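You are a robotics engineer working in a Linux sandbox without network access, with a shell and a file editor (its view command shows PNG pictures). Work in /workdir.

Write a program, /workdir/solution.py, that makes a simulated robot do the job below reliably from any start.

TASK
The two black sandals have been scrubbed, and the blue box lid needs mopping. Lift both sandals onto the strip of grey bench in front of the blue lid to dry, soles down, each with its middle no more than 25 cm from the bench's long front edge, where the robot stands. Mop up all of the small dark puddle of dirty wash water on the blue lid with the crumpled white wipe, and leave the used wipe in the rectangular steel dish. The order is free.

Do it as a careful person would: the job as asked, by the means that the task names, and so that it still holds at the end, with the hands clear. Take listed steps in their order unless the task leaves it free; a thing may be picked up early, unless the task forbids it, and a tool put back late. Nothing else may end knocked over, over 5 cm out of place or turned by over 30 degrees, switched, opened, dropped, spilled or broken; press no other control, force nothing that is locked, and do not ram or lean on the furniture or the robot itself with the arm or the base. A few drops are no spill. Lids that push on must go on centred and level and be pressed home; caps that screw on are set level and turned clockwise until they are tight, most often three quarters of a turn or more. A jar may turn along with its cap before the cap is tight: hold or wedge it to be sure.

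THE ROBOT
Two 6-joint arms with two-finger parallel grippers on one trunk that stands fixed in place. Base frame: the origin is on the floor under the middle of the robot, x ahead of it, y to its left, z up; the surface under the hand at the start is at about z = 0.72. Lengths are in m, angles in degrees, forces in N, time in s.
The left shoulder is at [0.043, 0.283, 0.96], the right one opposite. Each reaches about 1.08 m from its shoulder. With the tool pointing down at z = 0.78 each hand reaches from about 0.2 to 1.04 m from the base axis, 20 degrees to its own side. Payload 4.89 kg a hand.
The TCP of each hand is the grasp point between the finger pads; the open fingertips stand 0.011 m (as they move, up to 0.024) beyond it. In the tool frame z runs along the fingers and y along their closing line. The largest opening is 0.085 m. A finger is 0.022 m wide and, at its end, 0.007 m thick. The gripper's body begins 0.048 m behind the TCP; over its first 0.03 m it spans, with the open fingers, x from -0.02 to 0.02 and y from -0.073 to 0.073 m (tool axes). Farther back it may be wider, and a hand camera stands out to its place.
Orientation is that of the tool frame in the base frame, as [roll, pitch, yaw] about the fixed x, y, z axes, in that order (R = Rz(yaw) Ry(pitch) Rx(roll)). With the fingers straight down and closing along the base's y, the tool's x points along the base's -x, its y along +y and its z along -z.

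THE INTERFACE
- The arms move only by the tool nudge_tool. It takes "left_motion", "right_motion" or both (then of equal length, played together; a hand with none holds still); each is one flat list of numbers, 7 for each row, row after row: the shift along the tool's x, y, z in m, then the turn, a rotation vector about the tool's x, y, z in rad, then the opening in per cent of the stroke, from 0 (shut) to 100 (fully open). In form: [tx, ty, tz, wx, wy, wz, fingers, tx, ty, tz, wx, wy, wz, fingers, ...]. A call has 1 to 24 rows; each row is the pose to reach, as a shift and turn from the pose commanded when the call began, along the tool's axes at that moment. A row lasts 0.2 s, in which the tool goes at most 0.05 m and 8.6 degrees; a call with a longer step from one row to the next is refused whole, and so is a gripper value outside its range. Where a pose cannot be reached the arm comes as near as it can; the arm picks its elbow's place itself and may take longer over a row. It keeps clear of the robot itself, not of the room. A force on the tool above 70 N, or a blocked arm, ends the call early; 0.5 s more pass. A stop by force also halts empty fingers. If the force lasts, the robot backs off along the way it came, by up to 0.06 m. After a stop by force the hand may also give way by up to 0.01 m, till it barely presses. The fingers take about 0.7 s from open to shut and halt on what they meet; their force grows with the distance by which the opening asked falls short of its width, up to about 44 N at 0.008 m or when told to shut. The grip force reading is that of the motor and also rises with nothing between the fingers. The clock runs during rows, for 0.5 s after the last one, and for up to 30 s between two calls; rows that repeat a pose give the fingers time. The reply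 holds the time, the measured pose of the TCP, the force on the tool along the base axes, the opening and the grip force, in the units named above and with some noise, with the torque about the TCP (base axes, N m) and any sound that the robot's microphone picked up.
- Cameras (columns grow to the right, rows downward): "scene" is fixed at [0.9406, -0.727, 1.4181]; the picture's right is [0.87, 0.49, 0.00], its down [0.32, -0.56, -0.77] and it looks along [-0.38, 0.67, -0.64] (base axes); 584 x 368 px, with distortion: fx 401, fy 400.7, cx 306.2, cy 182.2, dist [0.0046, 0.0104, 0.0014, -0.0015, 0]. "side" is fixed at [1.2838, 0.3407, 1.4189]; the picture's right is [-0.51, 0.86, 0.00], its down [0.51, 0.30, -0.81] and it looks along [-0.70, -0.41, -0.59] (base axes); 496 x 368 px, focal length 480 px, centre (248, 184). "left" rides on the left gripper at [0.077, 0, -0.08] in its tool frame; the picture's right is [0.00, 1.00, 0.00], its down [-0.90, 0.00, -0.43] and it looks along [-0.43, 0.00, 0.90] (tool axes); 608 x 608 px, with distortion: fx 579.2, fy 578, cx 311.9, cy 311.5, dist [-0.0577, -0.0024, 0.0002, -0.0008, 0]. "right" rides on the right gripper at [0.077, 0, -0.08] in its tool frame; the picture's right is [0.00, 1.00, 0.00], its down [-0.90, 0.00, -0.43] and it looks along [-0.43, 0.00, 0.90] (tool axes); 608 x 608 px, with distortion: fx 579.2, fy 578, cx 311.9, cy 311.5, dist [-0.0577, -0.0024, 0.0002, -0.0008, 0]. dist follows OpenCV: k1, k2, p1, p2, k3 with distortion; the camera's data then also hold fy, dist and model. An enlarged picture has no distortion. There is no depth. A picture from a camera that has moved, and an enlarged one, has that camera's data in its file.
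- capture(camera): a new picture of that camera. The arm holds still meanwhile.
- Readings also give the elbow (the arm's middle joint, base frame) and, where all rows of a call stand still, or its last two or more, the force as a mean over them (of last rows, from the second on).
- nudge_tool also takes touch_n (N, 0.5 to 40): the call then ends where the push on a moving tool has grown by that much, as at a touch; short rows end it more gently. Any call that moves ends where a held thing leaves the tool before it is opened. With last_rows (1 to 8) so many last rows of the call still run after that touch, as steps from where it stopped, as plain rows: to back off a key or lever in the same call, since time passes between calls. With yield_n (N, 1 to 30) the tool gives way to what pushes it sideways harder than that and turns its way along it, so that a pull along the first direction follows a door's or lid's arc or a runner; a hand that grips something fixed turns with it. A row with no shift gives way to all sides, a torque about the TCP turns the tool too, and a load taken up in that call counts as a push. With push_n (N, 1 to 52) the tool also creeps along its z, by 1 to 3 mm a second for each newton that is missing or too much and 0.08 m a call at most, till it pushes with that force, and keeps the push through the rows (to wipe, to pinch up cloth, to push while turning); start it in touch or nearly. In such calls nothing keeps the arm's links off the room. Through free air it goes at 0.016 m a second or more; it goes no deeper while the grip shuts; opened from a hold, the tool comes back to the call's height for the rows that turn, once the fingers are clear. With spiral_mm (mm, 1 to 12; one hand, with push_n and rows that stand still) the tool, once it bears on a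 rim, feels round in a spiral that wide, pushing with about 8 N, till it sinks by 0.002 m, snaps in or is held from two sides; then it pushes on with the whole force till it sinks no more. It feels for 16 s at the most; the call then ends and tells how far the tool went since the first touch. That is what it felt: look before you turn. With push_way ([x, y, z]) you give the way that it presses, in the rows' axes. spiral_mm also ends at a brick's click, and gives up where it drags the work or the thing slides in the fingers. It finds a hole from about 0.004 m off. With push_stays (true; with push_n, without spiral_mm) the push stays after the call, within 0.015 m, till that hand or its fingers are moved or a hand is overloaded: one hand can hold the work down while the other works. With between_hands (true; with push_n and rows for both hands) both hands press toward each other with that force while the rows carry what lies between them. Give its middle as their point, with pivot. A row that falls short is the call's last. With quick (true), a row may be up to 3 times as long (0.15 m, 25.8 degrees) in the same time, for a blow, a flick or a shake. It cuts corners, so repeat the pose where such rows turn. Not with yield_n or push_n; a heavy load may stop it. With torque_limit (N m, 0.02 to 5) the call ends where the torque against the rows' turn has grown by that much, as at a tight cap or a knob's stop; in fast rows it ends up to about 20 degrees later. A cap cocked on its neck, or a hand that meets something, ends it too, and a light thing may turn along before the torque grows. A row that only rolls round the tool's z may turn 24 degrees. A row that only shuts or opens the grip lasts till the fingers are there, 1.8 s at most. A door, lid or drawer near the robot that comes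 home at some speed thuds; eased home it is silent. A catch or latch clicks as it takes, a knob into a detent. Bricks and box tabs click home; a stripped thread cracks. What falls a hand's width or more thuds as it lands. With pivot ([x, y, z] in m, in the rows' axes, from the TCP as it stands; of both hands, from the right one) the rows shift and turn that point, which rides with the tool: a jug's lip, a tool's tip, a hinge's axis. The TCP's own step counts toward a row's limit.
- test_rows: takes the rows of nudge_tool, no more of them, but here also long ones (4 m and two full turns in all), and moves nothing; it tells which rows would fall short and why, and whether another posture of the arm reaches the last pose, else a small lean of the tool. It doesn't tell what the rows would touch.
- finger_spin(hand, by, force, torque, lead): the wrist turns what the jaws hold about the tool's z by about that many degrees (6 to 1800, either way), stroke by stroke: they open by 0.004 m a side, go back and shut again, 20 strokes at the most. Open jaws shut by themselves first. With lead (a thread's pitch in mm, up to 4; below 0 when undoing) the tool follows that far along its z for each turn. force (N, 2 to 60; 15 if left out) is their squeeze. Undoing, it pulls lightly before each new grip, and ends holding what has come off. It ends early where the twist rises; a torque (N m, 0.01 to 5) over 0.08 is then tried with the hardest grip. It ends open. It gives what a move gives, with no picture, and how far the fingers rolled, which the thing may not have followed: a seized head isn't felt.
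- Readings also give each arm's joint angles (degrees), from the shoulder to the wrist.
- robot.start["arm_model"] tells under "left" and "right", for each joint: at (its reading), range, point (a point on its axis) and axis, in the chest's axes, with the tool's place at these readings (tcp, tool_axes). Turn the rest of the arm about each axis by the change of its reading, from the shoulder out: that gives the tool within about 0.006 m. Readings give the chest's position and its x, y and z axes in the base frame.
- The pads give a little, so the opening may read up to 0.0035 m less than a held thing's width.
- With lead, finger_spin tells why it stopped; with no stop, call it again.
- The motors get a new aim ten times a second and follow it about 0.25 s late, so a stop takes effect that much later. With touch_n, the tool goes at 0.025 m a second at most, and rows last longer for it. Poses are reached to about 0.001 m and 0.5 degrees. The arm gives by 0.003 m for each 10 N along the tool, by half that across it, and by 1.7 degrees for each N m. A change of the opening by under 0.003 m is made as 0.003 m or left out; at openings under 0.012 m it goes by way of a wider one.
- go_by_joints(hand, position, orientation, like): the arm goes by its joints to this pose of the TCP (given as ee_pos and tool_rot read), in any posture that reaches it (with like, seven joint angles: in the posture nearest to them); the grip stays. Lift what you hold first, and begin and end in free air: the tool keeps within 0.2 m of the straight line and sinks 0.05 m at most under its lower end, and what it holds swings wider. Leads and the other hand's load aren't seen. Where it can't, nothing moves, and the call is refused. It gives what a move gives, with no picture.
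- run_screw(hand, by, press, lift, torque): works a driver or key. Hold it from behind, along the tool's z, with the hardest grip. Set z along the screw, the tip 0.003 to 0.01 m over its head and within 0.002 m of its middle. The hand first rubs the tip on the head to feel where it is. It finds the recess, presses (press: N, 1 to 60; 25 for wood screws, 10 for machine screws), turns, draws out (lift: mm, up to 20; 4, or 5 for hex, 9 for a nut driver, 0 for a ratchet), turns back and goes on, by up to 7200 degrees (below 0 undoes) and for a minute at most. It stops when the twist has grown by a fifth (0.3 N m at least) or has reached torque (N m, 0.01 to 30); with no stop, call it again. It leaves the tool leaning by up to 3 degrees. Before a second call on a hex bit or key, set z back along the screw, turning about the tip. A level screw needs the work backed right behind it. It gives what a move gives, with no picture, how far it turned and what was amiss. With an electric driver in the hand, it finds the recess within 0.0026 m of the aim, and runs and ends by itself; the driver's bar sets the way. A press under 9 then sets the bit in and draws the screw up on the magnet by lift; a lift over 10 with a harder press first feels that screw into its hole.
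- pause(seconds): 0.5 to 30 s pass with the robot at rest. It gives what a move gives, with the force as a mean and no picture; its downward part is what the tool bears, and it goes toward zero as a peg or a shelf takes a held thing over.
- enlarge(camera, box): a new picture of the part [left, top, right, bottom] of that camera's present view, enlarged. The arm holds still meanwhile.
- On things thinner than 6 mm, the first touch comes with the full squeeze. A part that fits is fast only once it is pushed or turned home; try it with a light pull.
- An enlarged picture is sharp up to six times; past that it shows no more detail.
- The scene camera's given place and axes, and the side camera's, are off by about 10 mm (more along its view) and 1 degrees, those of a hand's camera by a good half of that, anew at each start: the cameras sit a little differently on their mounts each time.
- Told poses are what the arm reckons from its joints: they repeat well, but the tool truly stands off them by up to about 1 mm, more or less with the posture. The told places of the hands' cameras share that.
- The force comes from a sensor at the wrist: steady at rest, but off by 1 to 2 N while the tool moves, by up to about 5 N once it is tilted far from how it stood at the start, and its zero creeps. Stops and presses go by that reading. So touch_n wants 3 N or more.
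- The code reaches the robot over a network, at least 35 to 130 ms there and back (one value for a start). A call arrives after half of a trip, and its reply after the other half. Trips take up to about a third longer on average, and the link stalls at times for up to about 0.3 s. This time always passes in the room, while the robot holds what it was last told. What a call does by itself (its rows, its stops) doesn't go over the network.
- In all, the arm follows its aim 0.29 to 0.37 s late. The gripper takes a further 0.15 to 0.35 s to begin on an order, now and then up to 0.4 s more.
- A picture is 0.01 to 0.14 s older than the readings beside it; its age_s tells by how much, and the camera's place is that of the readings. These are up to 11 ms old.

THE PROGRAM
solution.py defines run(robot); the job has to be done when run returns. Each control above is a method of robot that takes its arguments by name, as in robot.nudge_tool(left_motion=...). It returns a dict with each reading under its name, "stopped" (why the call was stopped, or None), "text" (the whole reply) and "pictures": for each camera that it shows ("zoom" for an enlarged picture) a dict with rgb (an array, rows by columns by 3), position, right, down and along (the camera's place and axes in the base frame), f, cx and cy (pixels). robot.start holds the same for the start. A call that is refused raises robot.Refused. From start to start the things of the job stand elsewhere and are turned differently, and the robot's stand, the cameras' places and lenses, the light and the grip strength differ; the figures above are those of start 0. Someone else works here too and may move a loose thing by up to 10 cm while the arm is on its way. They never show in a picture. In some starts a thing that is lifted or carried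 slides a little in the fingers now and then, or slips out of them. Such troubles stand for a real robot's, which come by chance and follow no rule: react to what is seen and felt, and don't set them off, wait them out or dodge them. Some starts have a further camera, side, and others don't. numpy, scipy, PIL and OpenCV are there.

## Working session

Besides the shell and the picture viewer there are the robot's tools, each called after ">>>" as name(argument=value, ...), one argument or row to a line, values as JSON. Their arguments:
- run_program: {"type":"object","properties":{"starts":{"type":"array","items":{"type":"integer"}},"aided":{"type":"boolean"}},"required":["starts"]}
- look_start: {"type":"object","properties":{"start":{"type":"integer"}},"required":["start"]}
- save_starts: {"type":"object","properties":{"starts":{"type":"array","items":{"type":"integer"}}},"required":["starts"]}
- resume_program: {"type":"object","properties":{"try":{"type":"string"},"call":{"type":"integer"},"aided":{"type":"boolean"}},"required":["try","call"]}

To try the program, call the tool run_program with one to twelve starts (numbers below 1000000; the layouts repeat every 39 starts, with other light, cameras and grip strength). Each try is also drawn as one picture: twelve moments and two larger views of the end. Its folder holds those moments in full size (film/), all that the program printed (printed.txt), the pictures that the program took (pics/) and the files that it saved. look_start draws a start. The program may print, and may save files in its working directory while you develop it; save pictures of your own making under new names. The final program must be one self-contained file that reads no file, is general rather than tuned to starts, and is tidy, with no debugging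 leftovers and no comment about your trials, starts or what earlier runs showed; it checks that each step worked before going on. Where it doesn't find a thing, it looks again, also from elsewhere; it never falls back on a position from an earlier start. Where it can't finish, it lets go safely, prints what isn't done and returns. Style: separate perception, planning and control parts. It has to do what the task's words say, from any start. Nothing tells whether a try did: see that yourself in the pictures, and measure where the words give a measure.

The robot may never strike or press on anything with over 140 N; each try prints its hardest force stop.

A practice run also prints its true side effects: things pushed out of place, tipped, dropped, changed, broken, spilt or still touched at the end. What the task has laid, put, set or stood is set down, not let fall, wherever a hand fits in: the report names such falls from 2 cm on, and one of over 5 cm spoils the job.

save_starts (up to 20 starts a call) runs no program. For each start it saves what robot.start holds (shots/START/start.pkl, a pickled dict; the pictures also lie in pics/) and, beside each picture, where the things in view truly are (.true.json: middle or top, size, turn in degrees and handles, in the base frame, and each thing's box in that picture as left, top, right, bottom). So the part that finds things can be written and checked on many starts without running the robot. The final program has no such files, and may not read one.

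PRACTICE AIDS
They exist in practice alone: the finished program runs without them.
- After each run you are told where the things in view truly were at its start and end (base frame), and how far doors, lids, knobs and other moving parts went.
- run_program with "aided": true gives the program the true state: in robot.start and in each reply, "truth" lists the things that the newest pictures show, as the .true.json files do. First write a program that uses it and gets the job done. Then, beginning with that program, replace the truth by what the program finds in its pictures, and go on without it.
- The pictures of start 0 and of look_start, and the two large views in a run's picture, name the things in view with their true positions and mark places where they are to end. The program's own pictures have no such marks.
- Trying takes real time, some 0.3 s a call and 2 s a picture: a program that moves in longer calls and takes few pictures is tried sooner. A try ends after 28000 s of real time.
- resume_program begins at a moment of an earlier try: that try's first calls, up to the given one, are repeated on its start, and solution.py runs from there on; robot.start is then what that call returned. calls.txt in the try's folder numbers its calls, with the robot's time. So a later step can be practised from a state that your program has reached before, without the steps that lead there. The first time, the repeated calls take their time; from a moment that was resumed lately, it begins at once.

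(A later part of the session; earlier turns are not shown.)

>>> run_program(
  starts=[22,3,1,4,7,13,14,24],
  aided=true,
)

```text
start 22: the program ran to its end; ended at 127 s after 65 calls; force stops 0; side effects: none; picture: runs/032_start22/film.png
truly, at the start (base frame, m): black right sandal middle [0.766, 0.259, 0.76], turned 136.0 degrees; bench front top [0.428, 0.17, 0.72], turned -90.0 degrees; black left sandal middle [0.925, -0.042, 0.76], turned -170.0 degrees; white wipe middle [0.809, -0.335, 0.731], its own corners [[0.805, -0.255, 0.727], [0.737, -0.4, 0.722], [0.851, -0.433, 0.72], [0.83, -0.261, 0.725]], 61% lying open; steel dish for used swabs middle [0.515, -0.34, 0.729], turned -58.0 degrees; pale blue toothbrush middle [0.77, 0.45, 0.727], turned 0.0 degrees; cotton swab middle [0.918, 0.389, 0.747], turned -74.0 degrees; cotton swab middle [0.915, 0.395, 0.743], turned -99.0 degrees; cotton swab middle [0.917, 0.384, 0.741], turned -66.0 degrees; cotton swab middle [0.92, 0.394, 0.743], turned -99.0 degrees; cotton swab middle [0.921, 0.386, 0.741], turned -66.0 degrees; cotton swab middle [0.926, 0.397, 0.746], turned -99.0 degrees; cotton swab middle [0.917, 0.399, 0.738], turned -112.0 degrees; cotton swab middle [0.925, 0.39, 0.741], turned -66.0 degrees; cotton swab middle [0.931, 0.398, 0.746], turned -99.0 degrees; cotton swab middle [0.922, 0.399, 0.738], turned -112.0 degrees
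truly, at the end (base frame, m): black right sandal middle [0.766, 0.259, 0.76], turned 136.0 degrees; bench front top [0.428, 0.17, 0.72], turned -90.0 degrees; black left sandal middle [0.925, -0.042, 0.76], turned -170.0 degrees; white wipe middle [0.517, -0.343, 0.741], its own corners [[0.51, -0.329, 0.734], [0.523, -0.372, 0.744], [0.553, -0.348, 0.733], [0.525, -0.316, 0.732]], 10% lying open; steel dish for used swabs middle [0.515, -0.34, 0.729], turned -58.0 degrees; yellow hand brush middle [0.49, 0.55, 0.732], turned -90.0 degrees; cream brush cup middle [0.66, -0.57, 0.768], turned -90.0 degrees; yellow tape roll middle [0.43, 0.7, 0.735], turned -90.0 degrees

start 3: the program ran to its end; ended at 122 s after 64 calls; force stops 0; side effects: none; picture: runs/032_start3/film.png
truly, at the start (base frame, m): black right sandal middle [0.766, 0.309, 0.76], turned 136.0 degrees; bench front top [0.428, 0.22, 0.72], turned -90.0 degrees; black left sandal middle [0.98, -0.052, 0.76], turned 128.0 degrees; white wipe middle [0.809, -0.285, 0.731], its own corners [[0.805, -0.205, 0.727], [0.737, -0.35, 0.722], [0.851, -0.383, 0.72], [0.83, -0.211, 0.725]], 61% lying open; steel dish for used swabs middle [0.515, -0.15, 0.729], turned -150.0 degrees; pale blue toothbrush middle [0.77, 0.5, 0.727], turned 0.0 degrees; yellow hand brush middle [0.49, 0.6, 0.732], turned -90.0 degrees; cotton swab middle [0.918, 0.439, 0.747], turned -74.0 degrees; cotton swab middle [0.915, 0.445, 0.743], turned -99.0 degrees; cotton swab middle [0.917, 0.434, 0.741], turned -66.0 degrees; cotton swab middle [0.92, 0.444, 0.743], turned -99.0 degrees; cotton swab middle [0.921, 0.436, 0.741], turned -66.0 degrees; cotton swab middle [0.917, 0.449, 0.738],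 turned -112.0 degrees; cotton swab middle [0.926, 0.447, 0.746], turned -99.0 degrees; cotton swab middle [0.921, 0.43, 0.735], turned -51.0 degrees; cotton swab middle [0.925, 0.44, 0.741], turned -66.0 degrees
truly, at the end (base frame, m): black right sandal middle [0.766, 0.309, 0.76], turned 136.0 degrees; bench front top [0.428, 0.22, 0.72], turned -90.0 degrees; black left sandal middle [0.98, -0.052, 0.76], turned 128.0 degrees; white wipe middle [0.541, -0.137, 0.749], its own corners [[0.533, -0.094, 0.73], [0.532, -0.136, 0.726], [0.528, -0.167, 0.729], [0.54, -0.115, 0.732]], 9% lying open; steel dish for used swabs middle [0.545, -0.133, 0.729], turned -150.0 degrees; yellow hand brush middle [0.49, 0.6, 0.732], turned -90.0 degrees; yellow tape roll middle [0.43, 0.75, 0.735], turned -90.0 degrees; cream brush cup middle [0.66, -0.52, 0.768], turned -90.0 degrees

start 1: the program ran to its end; ended at 124 s after 67 calls; force stops 0; side effects: none; picture: runs/032_start1/film.png
truly, at the start (base frame, m): black right sandal middle [0.716, 0.259, 0.76], turned 136.0 degrees; bench front top [0.378, 0.17, 0.72], turned -90.0 degrees; black left sandal middle [0.878, -0.019, 0.76], turned -141.0 degrees; white wipe middle [0.759, -0.335, 0.731], its own corners [[0.755, -0.255, 0.727], [0.687, -0.4, 0.722], [0.801, -0.433, 0.72], [0.78, -0.261, 0.725]], 61% lying open; steel dish for used swabs middle [0.445, -0.39, 0.729], turned 103.0 degrees; pale blue toothbrush middle [0.72, 0.45, 0.727], turned 0.0 degrees; steel pump dish middle [0.93, 0.242, 0.815], slid to -0.0 (shut 0.0, open 0.006); steel pump collar middle [0.93, 0.242, 0.768], turned -81.0 degrees; cotton swab middle [0.868, 0.389, 0.747], turned -74.0 degrees; yellow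 hand brush middle [0.44, 0.55, 0.732], turned -90.0 degrees; cotton swab middle [0.867, 0.384, 0.741], turned -66.0 degrees; cotton swab middle [0.865, 0.395, 0.743], turned -99.0 degrees; cotton swab middle [0.871, 0.386, 0.741], turned -66.0 degrees; cotton swab middle [0.87, 0.394, 0.743], turned -99.0 degrees; white bowl middle [0.918, 0.13, 0.75], turned -90.0 degrees; glass pump bottle middle [0.93, 0.242, 0.76], turned -81.0 degrees
truly, at the end (base frame, m): black right sandal middle [0.716, 0.259, 0.76], turned 136.0 degrees; bench front top [0.378, 0.17, 0.72], turned -90.0 degrees; black left sandal middle [0.878, -0.019, 0.76], turned -141.0 degrees; white wipe middle [0.453, -0.399, 0.747], its own corners [[0.446, -0.387, 0.738], [0.443, -0.428, 0.755], [0.48, -0.419, 0.727], [0.465, -0.375, 0.728]], 9% lying open; steel dish for used swabs middle [0.448, -0.392, 0.729], turned 103.0 degrees; cream brush cup middle [0.61, -0.57, 0.768], turned -90.0 degrees; yellow hand brush middle [0.44, 0.55, 0.732], turned -90.0 degrees; yellow tape roll middle [0.38, 0.7, 0.735], turned -90.0 degrees; sponge middle [0.75, -0.61, 0.736]
truly, parts that move: steel pump dish slides from 0 (shut) to 6 (open) mm: -0 at the start, -0 to -0 on the way, -0 at the end

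start 4: the program ran to its end; ended at 130 s after 67 calls; force stops 0; side effects: none; picture: runs/032_start4/film.png
truly, at the start (base frame, m): black right sandal middle [0.716, 0.259, 0.76], turned 136.0 degrees; bench front top [0.378, 0.17, 0.72], turned -90.0 degrees; black left sandal middle [0.893, -0.045, 0.76], turned -166.0 degrees; white wipe middle [0.759, -0.335, 0.731], its own corners [[0.755, -0.255, 0.727], [0.687, -0.4, 0.722], [0.801, -0.433, 0.72], [0.78, -0.261, 0.725]], 61% lying open; steel dish for used swabs middle [0.578, -0.354, 0.729], turned 153.0 degrees; pale blue toothbrush middle [0.72, 0.45, 0.727], turned 0.0 degrees; cotton swab middle [0.868, 0.389, 0.747], turned -74.0 degrees; cotton swab middle [0.865, 0.395, 0.743], turned -99.0 degrees; steel pump dish middle [0.93, 0.242, 0.815], slid to -0.0 (shut 0.0, open 0.006); cotton swab middle [0.867, 0.384, 0.741], turned -66.0 degrees; cotton swab middle [0.87, 0.394, 0.743], turned -99.0 degrees; cotton swab middle [0.871, 0.386, 0.741], turned -66.0 degrees; cotton swab middle [0.876, 0.397, 0.746], turned -99.0 degrees; cotton swab middle [0.875, 0.39, 0.741], turned -66.0 degrees; cotton swab middle [0.867, 0.399, 0.738], turned -112.0 degrees; cotton swab middle [0.884, 0.389, 0.746], turned -100.0 degrees
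truly, at the end (base frame, m): black right sandal middle [0.716, 0.259, 0.76], turned 136.0 degrees; bench front top [0.378, 0.17, 0.72], turned -90.0 degrees; black left sandal middle [0.893, -0.045, 0.76], turned -166.0 degrees; white wipe middle [0.593, -0.354, 0.746], its own corners [[0.581, -0.335, 0.727], [0.597, -0.39, 0.749], [0.61, -0.333, 0.727], [0.597, -0.318, 0.731]], 8% lying open; steel dish for used swabs middle [0.588, -0.359, 0.729], turned 152.0 degrees; yellow hand brush middle [0.44, 0.55, 0.732], turned -90.0 degrees; cream brush cup middle [0.61, -0.57, 0.768], turned -90.0 degrees; yellow tape roll middle [0.38, 0.7, 0.735], turned -90.0 degrees; sponge middle [0.75, -0.61, 0.736]; green screw cap middle [0.92, -0.61, 0.885], turned -90.0 degrees
truly, parts that move: steel pump dish slides from 0 (shut) to 6 (open) mm: -0 at the start, -0 to -0 on the way, -0 at the end

start 7: the program ran to its end; ended at 131 s after 67 calls; force stops 0; side effects: none; picture: runs/032_start7/film.png
truly, at the start (base frame, m): black right sandal middle [0.716, 0.259, 0.76], turned 136.0 degrees; bench front top [0.378, 0.17, 0.72], turned -90.0 degrees; black left sandal middle [0.837, -0.037, 0.76], turned 26.0 degrees; white wipe middle [0.759, -0.335, 0.731], its own corners [[0.755, -0.255, 0.727], [0.687, -0.4, 0.722], [0.801, -0.433, 0.72], [0.78, -0.261, 0.725]], 61% lying open; steel dish for used swabs middle [0.582, -0.284, 0.729], turned 49.0 degrees; cream brush cup middle [0.61, -0.57, 0.768], turned -90.0 degrees
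truly, at the end (base frame, m): black right sandal middle [0.716, 0.259, 0.76], turned 136.0 degrees; bench front top [0.378, 0.17, 0.72], turned -90.0 degrees; black left sandal middle [0.837, -0.037, 0.76], turned 26.0 degrees; white wipe middle [0.586, -0.281, 0.746], its own corners [[0.589, -0.258, 0.731], [0.574, -0.281, 0.735], [0.577, -0.338, 0.751], [0.59, -0.268, 0.736]], 10% lying open; steel dish for used swabs middle [0.583, -0.283, 0.729], turned 49.0 degrees; yellow hand brush middle [0.44, 0.55, 0.732], turned -90.0 degrees; cream brush cup middle [0.61, -0.57, 0.768], turned -90.0 degrees; yellow tape roll middle [0.38, 0.7, 0.735], turned -90.0 degrees; sponge middle [0.75, -0.61, 0.736]; green screw cap middle [0.92, -0.61, 0.885], turned -90.0 degrees

start 13: the program ran to its end; ended at 127 s after 66 calls; force stops 0; side effects: none; picture: runs/032_start13/film.png
truly, at the start (base frame, m): black right sandal middle [0.716, 0.209, 0.76], turned 136.0 degrees; bench front top [0.378, 0.12, 0.72], turned -90.0 degrees; black left sandal middle [0.841, -0.081, 0.76], turned -155.0 degrees; white wipe middle [0.759, -0.385, 0.731], its own corners [[0.755, -0.305, 0.727], [0.687, -0.45, 0.722], [0.801, -0.483, 0.72], [0.78, -0.311, 0.725]], 61% lying open; steel dish for used swabs middle [0.552, -0.455, 0.729], turned 12.0 degrees; pale blue toothbrush middle [0.72, 0.4, 0.727], turned 0.0 degrees
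truly, at the end (base frame, m): black right sandal middle [0.716, 0.209, 0.76], turned 136.0 degrees; bench front top [0.378, 0.12, 0.72], turned -90.0 degrees; black left sandal middle [0.841, -0.081, 0.76], turned -155.0 degrees; white wipe middle [0.571, -0.451, 0.745], its own corners [[0.592, -0.426, 0.729], [0.566, -0.455, 0.728], [0.541, -0.485, 0.729], [0.573, -0.438, 0.727]], 9% lying open; steel dish for used swabs middle [0.566, -0.452, 0.729], turned 12.0 degrees; cream brush cup middle [0.61, -0.62, 0.768], turned -90.0 degrees; yellow hand brush middle [0.44, 0.5, 0.732], turned -90.0 degrees; yellow tape roll middle [0.38, 0.65, 0.735], turned -90.0 degrees; sponge middle [0.75, -0.66, 0.736]; green screw cap middle [0.92, -0.66, 0.885], turned -90.0 degrees; shoe soap bottle middle [0.92, -0.66, 0.805], turned -90.0 degrees

start 14: the program ran to its end; ended at 119 s after 67 calls; force stops 0; side effects: none; picture: runs/032_start14/film.png
truly, at the start (base frame, m): black right sandal middle [0.716, 0.259, 0.76], turned 136.0 degrees; bench front top [0.378, 0.17, 0.72], turned -90.0 degrees; black left sandal middle [0.899, -0.058, 0.76], turned 172.0 degrees; white wipe middle [0.759, -0.335, 0.731], its own corners [[0.755, -0.255, 0.727], [0.687, -0.4, 0.722], [0.801, -0.433, 0.72], [0.78, -0.261, 0.725]], 61% lying open; steel dish for used swabs middle [0.487, -0.284, 0.729], turned 138.0 degrees; steel pump dish middle [0.93, 0.242, 0.815], slid to -0.0 (shut 0.0, open 0.006); steel pump collar middle [0.93, 0.242, 0.768], turned -81.0 degrees; pale blue toothbrush middle [0.72, 0.45, 0.727], turned 0.0 degrees; cotton swab middle [0.868, 0.389, 0.747], turned -74.0 degrees; cotton swab middle [0.867, 0.384, 0.741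], turned -66.0 degrees; cotton swab middle [0.865, 0.395, 0.743], turned -99.0 degrees; cotton swab middle [0.871, 0.386, 0.741], turned -66.0 degrees; cream brush cup middle [0.61, -0.57, 0.768], turned -90.0 degrees; cotton swab middle [0.87, 0.394, 0.743], turned -99.0 degrees; glass pump bottle middle [0.93, 0.242, 0.76], turned -81.0 degrees; cotton swab middle [0.876, 0.397, 0.746], turned -99.0 degrees
truly, at the end (base frame, m): black right sandal middle [0.716, 0.259, 0.76], turned 136.0 degrees; bench front top [0.378, 0.17, 0.72], turned -90.0 degrees; black left sandal middle [0.899, -0.058, 0.76], turned 172.0 degrees; white wipe middle [0.492, -0.286, 0.748], its own corners [[0.488, -0.271, 0.737], [0.485, -0.321, 0.758], [0.509, -0.285, 0.745], [0.493, -0.259, 0.728]], 8% lying open; steel dish for used swabs middle [0.494, -0.289, 0.729], turned 138.0 degrees; yellow hand brush middle [0.44, 0.55, 0.732], turned -90.0 degrees; yellow tape roll middle [0.38, 0.7, 0.735], turned -90.0 degrees; cream brush cup middle [0.61, -0.57, 0.768], turned -90.0 degrees
truly, parts that move: steel pump dish slides from 0 (shut) to 6 (open) mm: -0 at the start, -0 to -0 on the way, -0 at the end

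start 24: the program ran to its end; ended at 119 s after 67 calls; force stops 0; side effects: none; picture: runs/032_start24/film.png
truly, at the start (base frame, m): black right sandal middle [0.716, 0.209, 0.76], turned 136.0 degrees; bench front top [0.378, 0.12, 0.72], turned -90.0 degrees; black left sandal middle [0.885, -0.075, 0.76], turned -170.0 degrees; white wipe middle [0.759, -0.385, 0.731], its own corners [[0.755, -0.305, 0.727], [0.687, -0.45, 0.722], [0.801, -0.483, 0.72], [0.78, -0.311, 0.725]], 61% lying open; steel dish for used swabs middle [0.548, -0.294, 0.729], turned 141.0 degrees; pale blue toothbrush middle [0.72, 0.4, 0.727], turned 0.0 degrees; cotton swab middle [0.868, 0.339, 0.747], turned -74.0 degrees; cotton swab middle [0.865, 0.345, 0.743], turned -99.0 degrees; cotton swab middle [0.867, 0.334, 0.741], turned -66.0 degrees; cotton swab middle [0.87, 0.344, 0.743], turned -99.0 degrees; cotton swab middle [0.871, 0.336, 0.741], turned -66.0 degrees; cotton swab middle [0.876, 0.347, 0.746], turned -99.0 degrees; cotton swab middle [0.867, 0.349, 0.738], turned -112.0 degrees; cotton swab middle [0.875, 0.34, 0.741], turned -66.0 degrees; steel pump dish middle [0.93, 0.192, 0.815], slid to -0.0 (shut 0.0, open 0.006); cotton swab middle [0.871, 0.33, 0.735], turned -51.0 degrees
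truly, at the end (base frame, m): black right sandal middle [0.716, 0.209, 0.76], turned 136.0 degrees; bench front top [0.378, 0.12, 0.72], turned -90.0 degrees; black left sandal middle [0.885, -0.075, 0.76], turned -170.0 degrees; white wipe middle [0.553, -0.293, 0.747], its own corners [[0.551, -0.28, 0.739], [0.55, -0.313, 0.748], [0.574, -0.298, 0.737], [0.563, -0.266, 0.726]], 8% lying open; steel dish for used swabs middle [0.552, -0.295, 0.729], turned 141.0 degrees; yellow hand brush middle [0.44, 0.5, 0.732], turned -90.0 degrees; yellow tape roll middle [0.38, 0.65, 0.735], turned -90.0 degrees; cream brush cup middle [0.61, -0.62, 0.768], turned -90.0 degrees
truly, parts that move: steel pump dish slides from 0 (shut) to 6 (open) mm: -0 at the start, -0 to -0 on the way, -0 at the end
```

```bash
cd /workdir; for d in runs/032*; do echo == $d; sed 's/  */ /g; s/\.\([] ]\)/\1/g' $d/log.txt; done
```

```text
== runs/032_start1
i0 op12 x0 w2.4 hang(5,-3 z54) h29(3,-2 z20) open(3,-2 z20) (3,-2 z32) (3,-2 z54) (2,-3 z83) (3,-2 z118) full(-11,-6 z23) dish [0 0 0]
 repinch op70 off[0 0] w3.2 (-12,-8 z57) dish [0 0 0]
i1 op25 x0 w3.2 hang(0,-1 z58) h30(0,-2 z21) open(0,-2 z21) (1,-2 z21) (1,-2 z21) (1,-2 z21) (1,-2 z21) full(1,-2 z21) dish [0 0 0]
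 repinch op100 off[0 0] w3.8 (-5,-3 z65) dish [-1 5 0]
i2 op50 x0 w3.8 hang(-2,-2 z67) h28(-2,-1 z27) open(-2,-2 z27) (-2,-2 z27) (-2,-2 z27) (-2,-2 z27) (-2,-2 z27) full(-2,-2 z27) dish [0 0 0]
 repinch op100 off[-10 0] w3.5 (11,5 z66) dish [ 5 -12 0]
i3 op50 x2 w3.5 hang(-1,-4 z67) h28(-1,-4 z27) open(-7,-3 z27) (-6,-3 z27) (-7,-3 z27) (-7,-3 z27) (-7,-3 z27) full(-7,-3 z27) dish [-1 5 0]
== runs/032_start13
i0 op50 x2 w2.6 hang(3,0 z56) h29(3,0 z20) open(7,-1 z22) (5,0 z22) (5,0 z22) (5,0 z22) (5,0 z22) full(5,0 z22) dish [0 0 0]
 repinch op100 off[ 0 -10] w4.5 (2,0 z61) dish [0 0 0]
i1 op50 x0 w4.5 hang(0,8 z62) h29(0,8 z24) open(-2,8 z23) (0,8 z24) (0,8 z24) (0,8 z24) (0,8 z24) full(0,8 z24) dish [0 0 0]
 repinch op100 off[0 0] w3.2 (1,10 z64) dish [-1 -1 0]
i2 op12 x0 w3.2 hang(0,1 z65) h28(0,1 z26) open(0,1 z26) (1,1 z47) (1,1 z67) (0,1 z97) (0,0 z132) full(6,-6 z25) dish [0 0 0]
 repinch op70 off[0 0] w3.5 (-14,-6 z64) dish [21 5 0]
i3 op100 x0 w3.5 hang(2,0 z65) h28(1,0 z25) open(5,0 z25) (5,0 z25) (5,0 z25) (5,0 z25) (5,0 z25) full(5,0 z25) dish [-6 -1 0]
== runs/032_start14
i0 op25 x1 w1.5 hang(4,-3 z54) h29(4,-3 z19) open(5,-3 z19) (4,-3 z34) (5,-3 z54) (4,-3 z83) (4,-3 z119) full(-22,-18 z31) dish [0 0 0]
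 repinch op45 off[0 0] w2.5 (-12,-17 z51) dish [0 0 0]
i1 op50 x0 w2.5 hang(9,1 z53) h29(9,1 z17) open(10,0 z17) (10,1 z23) (6,0 z18) (6,0 z18) (6,0 z18) full(6,0 z18) dish [0 0 0]
 repinch op100 off[ 0 -10] w2.8 (1,1 z63) dish [0 0 0]
i2 op12 x0 w2.8 hang(1,-7 z64) h30(1,-7 z26) open(1,-7 z26) (0,-7 z45) (1,-7 z66) (0,-8 z94) (0,-7 z131) full(-5,-4 z26) dish [0 0 0]
 repinch op70 off[0 0] w3.7 (-3,-5 z67) dish [ 2 -1 0]
i3 op50 x2 w3.7 hang(0,0 z68) h28(0,-1 z28) open(1,0 z28) (5,0 z29) (5,0 z28) (2,0 z28) (3,0 z28) full(3,0 z28) dish [ 5 -4 0]
== runs/032_start22
i0 op100 x0 w2.5 hang(-5,3 z55) h29(-3,4 z19) open(-26,1 z25) (-27,1 z27) (-27,1 z27) (-27,1 z27) (-27,1 z27) full(-27,1 z27) dish [0 0 0]
 repinch op70 off[ 10 -10] w3.6 (-20,2 z57) dish [0 0 0]
i1 op50 x0 w3.6 hang(-8,-2 z58) h29(-7,-2 z20) open(-17,-3 z21) (-15,-3 z21) (-15,-3 z21) (-15,-3 z21) (-15,-3 z21) full(-15,-3 z21) dish [0 0 0]
 repinch op70 off[0 0] w3.6 (-14,-4 z57) dish [0 0 0]
i2 op12 x0 w3.6 hang(0,0 z58) h30(0,0 z21) open(1,-1 z21) (0,0 z39) (0,0 z60) (0,0 z89) (0,0 z125) full(1,-3 z21) dish [0 0 0]
 repinch op100 off[0 0] w4.4 (4,-4 z60) dish [0 1 0]
i3 op25 x1 w4.4 hang(1,0 z62) h28(1,0 z22) open(2,0 z21) (2,0 z21) (2,0 z21) (3,0 z21) (3,0 z21) full(3,0 z21) dish [ 0 -1 0]
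== runs/032_start24
i0 op50 x0 w2.4 hang(5,-3 z56) h28(4,-4 z20) open(7,-4 z21) (7,-5 z35) (2,-8 z22) (2,-8 z22) (2,-8 z22) full(2,-8 z22) dish [0 0 0]
 repinch op70 off[0 0] w4.0 (3,-10 z56) dish [0 0 0]
i1 op12 x0 w4.0 hang(0,-2 z56) h29(0,-2 z19) open(0,-2 z19) (0,-2 z39) (0,-2 z59) (0,-2 z89) (0,-2 z124) full(6,6 z20) dish [0 0 0]
 repinch op100 off[ 0 -10] w3.6 (1,11 z66) dish [ 3 -1 0]
i2 op25 x0 w3.6 hang(0,-4 z67) h27(-1,-4 z26) open(-2,-4 z27) (-1,-4 z27) (-1,-4 z27) (-1,-4 z27) (-1,-4 z27) full(-1,-4 z27) dish [-1 0 0]
 repinch op100 off[0 0] w4.0 (-1,-3 z66) dish [1 0 0]
i3 op50 x2 w4.0 hang(0,0 z67) h27(0,-1 z27) open(0,-1 z27) (0,-2 z27) (0,-2 z27) (0,-2 z27) (0,-2 z27) full(0,-2 z27) dish [0 0 0]
== runs/032_start3
i0 op25 x0 w1.9 hang(-3,3 z54) h29(-4,1 z20) open(-7,1 z21) (-8,0 z25) (-8,0 z24) (-8,0 z24) (-8,0 z24) full(-8,0 z24) dish [0 0 0]
 repinch op100 off[-10 0] w3.3 (0,3 z65) dish [0 0 0]
i1 op12 x0 w3.3 hang(0,8 z66) h31(-2,8 z29) open(-2,8 z29) (-1,9 z46) (-1,9 z66) (-2,8 z95) (-1,9 z131) full(3,14 z29) dish [0 0 0]
 repinch op70 off[0 0] w3.7 (3,14 z66) dish [0 0 0]
i2 op50 x0 w3.7 hang(0,0 z68) h29(0,0 z29) open(2,0 z29) (2,0 z29) (2,0 z29) (2,0 z29) (2,0 z29) full(2,0 z29) dish [0 0 0]
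 repinch op70 off[0 0] w3.3 (30,0 z67) dish [24 13 0]
i3 op100 x0 w3.3 hang(0,0 z69) h27(0,0 z29) open(5,1 z29) (5,1 z29) (5,1 z29) (5,1 z29) (5,1 z29) full(5,1 z29) dish [6 4 0]
== runs/032_start4
i0 op25 x1 w2.4 hang(3,-2 z54) h29(3,-2 z20) open(4,-2 z20) (3,-1 z33) (3,-4 z53) (3,-2 z83) (3,-4 z118) full(29,-8 z30) dish [0 0 0]
 repinch op70 off[ 10 -10] w3.2 (20,-7 z55) dish [0 0 0]
i1 op50 x2 w3.2 hang(4,-3 z57) h30(4,-3 z20) open(16,-3 z20) (7,-3 z21) (7,-3 z21) (7,-3 z21) (7,-3 z21) full(7,-3 z21) dish [0 0 0]
 repinch op70 off[0 0] w4.4 (7,0 z62) dish [0 0 0]
i2 op12 x0 w4.4 hang(0,4 z63) h30(0,4 z26) open(0,4 z26) (0,4 z43) (0,4 z64) (0,4 z93) (0,4 z129) full(-5,11 z25) dish [0 0 0]
 repinch op100 off[-10 0] w3.6 (8,9 z65) dish [ 6 -3 -1]
i3 op100 x0 w3.6 hang(0,-7 z67) h28(0,-7 z26) open(-2,-6 z26) (-2,-6 z26) (-2,-6 z26) (-2,-6 z26) (-2,-6 z26) full(-2,-6 z26) dish [ 4 -2 0]
== runs/032_start7
i0 op50 x0 w2.3 hang(4,-2 z54) h29(3,-2 z19) open(6,-2 z21) (11,-3 z29) (10,-6 z27) (10,-6 z27) (10,-6 z27) full(10,-6 z27) dish [0 0 0]
 repinch op70 off[0 0] w3.2 (10,-6 z55) dish [0 0 0]
i1 op25 x1 w3.2 hang(1,0 z58) h30(0,0 z20) open(1,0 z20) (2,-1 z20) (2,-1 z20) (2,-1 z20) (2,-1 z20) full(2,-1 z20) dish [0 0 0]
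 repinch op100 off[0 0] w4.3 (3,-2 z64) dish [-1 -2 0]
i2 op25 x0 w4.3 hang(0,0 z66) h28(0,0 z26) open(-4,-1 z26) (-1,-1 z26) (-1,-1 z26) (-1,-1 z26) (-1,-1 z26) full(-1,-1 z26) dish [0 0 0]
 repinch op100 off[0 0] w4.0 (-5,-3 z64) dish [2 3 0]
i3 op50 x2 w4.0 hang(0,0 z65) h28(-1,-1 z26) open(7,0 z26) (3,0 z26) (3,0 z26) (3,0 z26) (3,0 z26) full(3,0 z26) dish [0 0 0]
```

```bash
cd /workdir; wc -l src/*.py; cat src/0_head.py src/1a_view.py
```

```text
   45 src/0_head.py
  209 src/1a_view.py
  336 src/1b_things.py
  318 src/2_plan.py
   96 src/3a_hand.py
  156 src/3b_scene.py
   98 src/3c_sandals.py
  165 src/3d_wipe.py
   31 src/9_run.py
 1454 total
"""Set two sandals on the bench strip, mop the puddle on the lid, leave the wipe in the dish.

Lengths are in m, angles in degrees, forces in N. A flat pose is (x, y, yaw) on the bench.
"""

import itertools
import math
from dataclasses import dataclass

import cv2
import numpy as np
from scipy import ndimage, signal
from scipy.interpolate import PchipInterpolator
from scipy.optimize import least_squares
from scipy.spatial.transform import Rotation

TOP = 0.72                      # height of the bench and of the lid
UP = np.array([0.0, 0.0, 1.0])
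SIDES = {"left": 1, "right": -1}


def heading(yaw):
    """Level unit vector at this yaw."""
    return np.array([np.cos(np.radians(yaw)), np.sin(np.radians(yaw)), 0.0])


def bearing(vector):
    return np.degrees(np.arctan2(vector[1], vector[0]))


def apart(one, other):
    """Level distance between two places."""
    return np.hypot(one[0] - other[0], one[1] - other[1])


def nearest_turn(yaw, reference, period=360.0):
    """The angle that equals yaw up to whole periods and lies nearest to the reference."""
    return reference + (yaw - reference + period / 2) % period - period / 2


def placed(points, pose):
    """Base-frame places of a thing's own points (z over the bench) when it lies at a flat pose."""
    axes = np.array([heading(pose[2]), heading(pose[2] + 90), UP])
    return np.asarray(points) @ axes + [pose[0], pose[1], TOP]


# ------------------------------------------------------------------------------------------------
# Perception
# ------------------------------------------------------------------------------------------------

@dataclass
class Grid:
    """A raster on the bench: rows run along x, columns along y."""
    low: np.ndarray
    shape: tuple
    cell: float

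    @classmethod
    def around(cls, centre, half_size, cell):
        half = np.round(np.broadcast_to(half_size, 2) / cell).astype(int)
        return cls(np.asarray(centre[:2]) - half * cell, tuple(2 * half + 1), cell)

    def points(self, height=0.0):
        xy = self.place(np.stack(np.indices(self.shape), -1))
        return np.dstack([xy, np.full(self.shape, TOP + height)])

    def place(self, index):
        return self.low + np.asarray(index) * self.cell

    def index(self, points):
        return (np.asarray(points)[..., :2] - self.low) / self.cell

    def sample(self, raster, points):
        index = np.moveaxis(self.index(points), -1, 0)
        return ndimage.map_coordinates(raster, index, order=1, mode="nearest")

    def fill(self, outline, margin=0.0):
        mask = np.zeros(self.shape, np.uint8)
        cv2.fillPoly(mask, [np.round(self.index(outline)[:, ::-1]).astype(np.int32)], 1)
        return (cv2.dilate(mask, self.disc(margin)) if margin else mask) > 0

    def disc(self, radius):
        size = 2 * max(1, round(radius / self.cell)) + 1
        return cv2.getStructuringElement(cv2.MORPH_ELLIPSE, (size, size))


WORKSPACE = Grid.around((0.68, -0.02), (0.56, 0.78), 0.004)
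PUDDLE_DEPTH = 0.0005
MOUNT_SPREAD = np.repeat([0.006, 0.008], 3)     # how far a camera may sit off its told place: m, rad


class View:
    """A picture of a hand's camera. mount: that camera's shift and turn from its told place."""

    def __init__(self, picture, mount):
        self.rgb = picture["rgb"].astype(np.float32)
        self.picture = picture
        self.mount = mount
        self.told_axes = np.c_[picture["right"], picture["down"], picture["along"]]

    def frame(self, mount=None):
        mount = self.mount if mount is None else mount
        return (self.picture["position"] + self.told_axes @ mount[:3],
                self.told_axes @ Rotation.from_rotvec(mount[3:]).as_matrix())

    def project(self, points, mount=None):
        origin, axes = self.frame(mount)
        local = (points - origin) @ axes
        depth = np.maximum(local[..., 2], 1e-3)
        x, y = np.clip(local[..., 0] / depth, -1, 1), np.clip(local[..., 1] / depth, -1, 1)
        lens = self.picture
        k1, k2, p1, p2, k3 = lens.get("dist", np.zeros(5))
        r2 = x * x + y * y
        radial = 1 + r2 * (k1 + r2 * (k2 + r2 * k3))
        u = x * radial + 2 * p1 * x * y + p2 * (r2 + 2 * x * x)
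        v = y * radial + 2 * p2 * x * y + p1 * (r2 + 2 * y * y)
        return np.stack([lens["f"] * u + lens["cx"], lens.get("fy", lens["f"]) * v + lens["cy"]], -1)

    def shows(self, pixels):
        """Which pixels lie in the picture and clear of the open fingers in its lower corners."""
        u, v = pixels[..., 0] / self.rgb.shape[1], pixels[..., 1] / self.rgb.shape[0]
        inside = (abs(u - 0.5) < 0.495) & (abs(v - 0.5) < 0.495)
        return inside & ~((v > 0.63) & (abs(u - 0.513) > 0.26))

    def colours(self, pixels, blur=0.7):
        pixels = pixels.astype(np.float32)
        smooth = cv2.GaussianBlur(self.rgb, (0, 0), blur)
        return cv2.remap(smooth, pixels[..., 0], pixels[..., 1], cv2.INTER_LINEAR,
                         borderMode=cv2.BORDER_REPLICATE) + 1.0

    def field(self, cell=0.004):
        """A grid that covers what the picture shows of the bench."""
        origin, axes = self.frame()
        distance = (TOP - origin[2]) / axes[2, 2]
        return Grid.around(origin + distance * axes[:, 2], 0.05 + 0.7 * distance, cell)

    def flatten(self, grid, height=0.0):
        """The picture laid out on the grid at this height, and the cells that it shows."""
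        pixels = self.project(grid.points(height))
        pixels_a_cell = grid.cell * self.picture["f"] / (self.frame()[0][2] - TOP)
        return self.colours(pixels, max(0.7, 0.35 * pixels_a_cell)), self.shows(pixels)


def blobs(mask):
    """The connected parts of a mask, largest first."""
    labels, _ = ndimage.label(mask)
    sizes = np.bincount(labels.ravel())[1:]
    return (labels == label + 1 for label in np.argsort(-sizes))


def morph(mask, operation, kernel):
    return cv2.morphologyEx(mask.astype(np.uint8), operation, kernel) > 0


def is_blue(image):
    red, green, blue = np.moveaxis(image, -1, 0)
    return (blue > 1.7 * red) & (blue > 1.3 * green) & (blue - red > 45)


def find_lid(views):
    """The corners of the blue lid, or None."""
    blue = np.zeros(WORKSPACE.shape, bool)
    for view in views:
        image, shown = view.flatten(WORKSPACE)
        blue |= is_blue(image) & shown
    blue = morph(blue, cv2.MORPH_OPEN, WORKSPACE.disc(0.008))
    lid = blue & next(blobs(morph(blue, cv2.MORPH_DILATE, WORKSPACE.disc(0.04))), False)
    if lid.sum() * WORKSPACE.cell ** 2 < 0.08:
        return None
    return WORKSPACE.place(cv2.boxPoints(cv2.minAreaRect(np.argwhere(lid).astype(np.float32))))


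def puddle_likeness(image, shown):
    """0 to 1: dirty water takes more of the lid's blue than of its green, and is not black."""
    lid = is_blue(image) & shown
    if lid.sum() < 50:
        return np.zeros(shown.shape)
    red, green, blue = np.moveaxis(image / np.median(image[lid], axis=0), -1, 0)
    tinted = np.clip((0.93 - blue / green) / 0.12, 0, 1)
    dimmed = np.clip((0.85 - blue) / 0.15, 0, 1)
    teal = np.clip((green / red - 0.58) / 0.1, 0, 1)
    return tinted * dimmed * teal * shown


def find_puddle(views, lid):
    """The puddle's middle, or None."""
    grid = Grid.around(lid.mean(axis=0), np.ptp(lid, axis=0) / 2, 0.002)
    total, count = np.zeros(grid.shape), np.zeros(grid.shape)
    for view in views:
        image, shown = view.flatten(grid)
        likeness = puddle_likeness(image, shown)
        total += likeness - (shown & ~is_blue(image) & (likeness < 0.1))
        count += shown
    likeness = cv2.GaussianBlur(total / np.maximum(count, 1) * grid.fill(lid), (0, 0), 0.01 / grid.cell)
    if likeness.max() < 0.55:
        return None
    peak = np.unravel_index(likeness.argmax(), grid.shape)
    blob = next(part for part in blobs(likeness > 0.5 * likeness.max()) if part[peak])
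    return grid.place(np.argwhere(blob).mean(axis=0))


def puddle_outline(view, near):
    """Base-frame points round the puddle's edge as this view places it, or None."""
    grid = Grid.around(near, 0.065, 0.0005)
    image, shown = view.flatten(grid)
    core = morph(puddle_likeness(image, shown) > 0.5, cv2.MORPH_OPEN, grid.disc(0.003))
    core = next(blobs(core), None)
    if core is None or core.sum() * grid.cell ** 2 < 3e-4:
        return None
    blueness = cv2.GaussianBlur(image[..., 2] - image[..., 1], (0, 0), 1.0)
    ring = morph(core, cv2.MORPH_DILATE, grid.disc(0.006))
    level = (np.median(blueness[core]) + np.median(blueness[ring & ~core])) / 2
    puddle = next(blobs(ring & (blueness < level)))
    edge = max(cv2.findContours(puddle.astype(np.uint8), cv2.RETR_EXTERNAL, cv2.CHAIN_APPROX_NONE)[0],
               key=len)[::4, 0, ::-1]
    if not shown[tuple(edge.T)].all():
        return None
    return np.c_[grid.place(edge), np.full(len(edge), TOP)]


def fit_mount(views, near):
    """The camera's mount that makes its views of the puddle agree, or None where they don't."""
    seen = [(view, edge) for view in views if (edge := puddle_outline(view, near)) is not None]
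    if len(seen) < 4:
        return None
    rays = [(edge - view.frame()[0]) @ view.frame()[1] for view, edge in seen]

    def shape_terms(offsets):
        angles = np.arctan2(offsets[:, 1], offsets[:, 0])[:, None] * np.arange(1, 10)
        return np.c_[np.ones(len(angles)), np.cos(angles), np.sin(angles)]

    def edge_points(mount):
        points = []
        for (view, _), ray in zip(seen, rays):
            origin, axes = view.frame(mount)
            ray = ray @ axes.T
            points.append((origin + ray * (TOP + PUDDLE_DEPTH - origin[2]) / ray[:, 2:])[:, :2])
        return points

    def scatter(mount):
        middles = np.array([points.mean(axis=0) for points in edge_points(mount)])
        return np.r_[(middles - middles.mean(axis=0)).ravel() / 0.001, mount / MOUNT_SPREAD]

    rough = least_squares(scatter, np.zeros(6), x_scale=0.01).x
    middle = np.vstack(edge_points(rough)).mean(axis=0)

    def misfit(values):
        offsets = np.vstack(edge_points(values[:6])) - middle
        radial = np.hypot(*offsets.T) - shape_terms(offsets) @ values[6:]
        return np.r_[radial / 0.0004, values[:6] / MOUNT_SPREAD]

    start = np.r_[rough, 0.02, np.zeros(18)]
    fit = least_squares(misfit, start, x_scale=0.01, loss="cauchy")
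    return fit.x[:6] if np.median(abs(fit.fun)) < 2 else None
```

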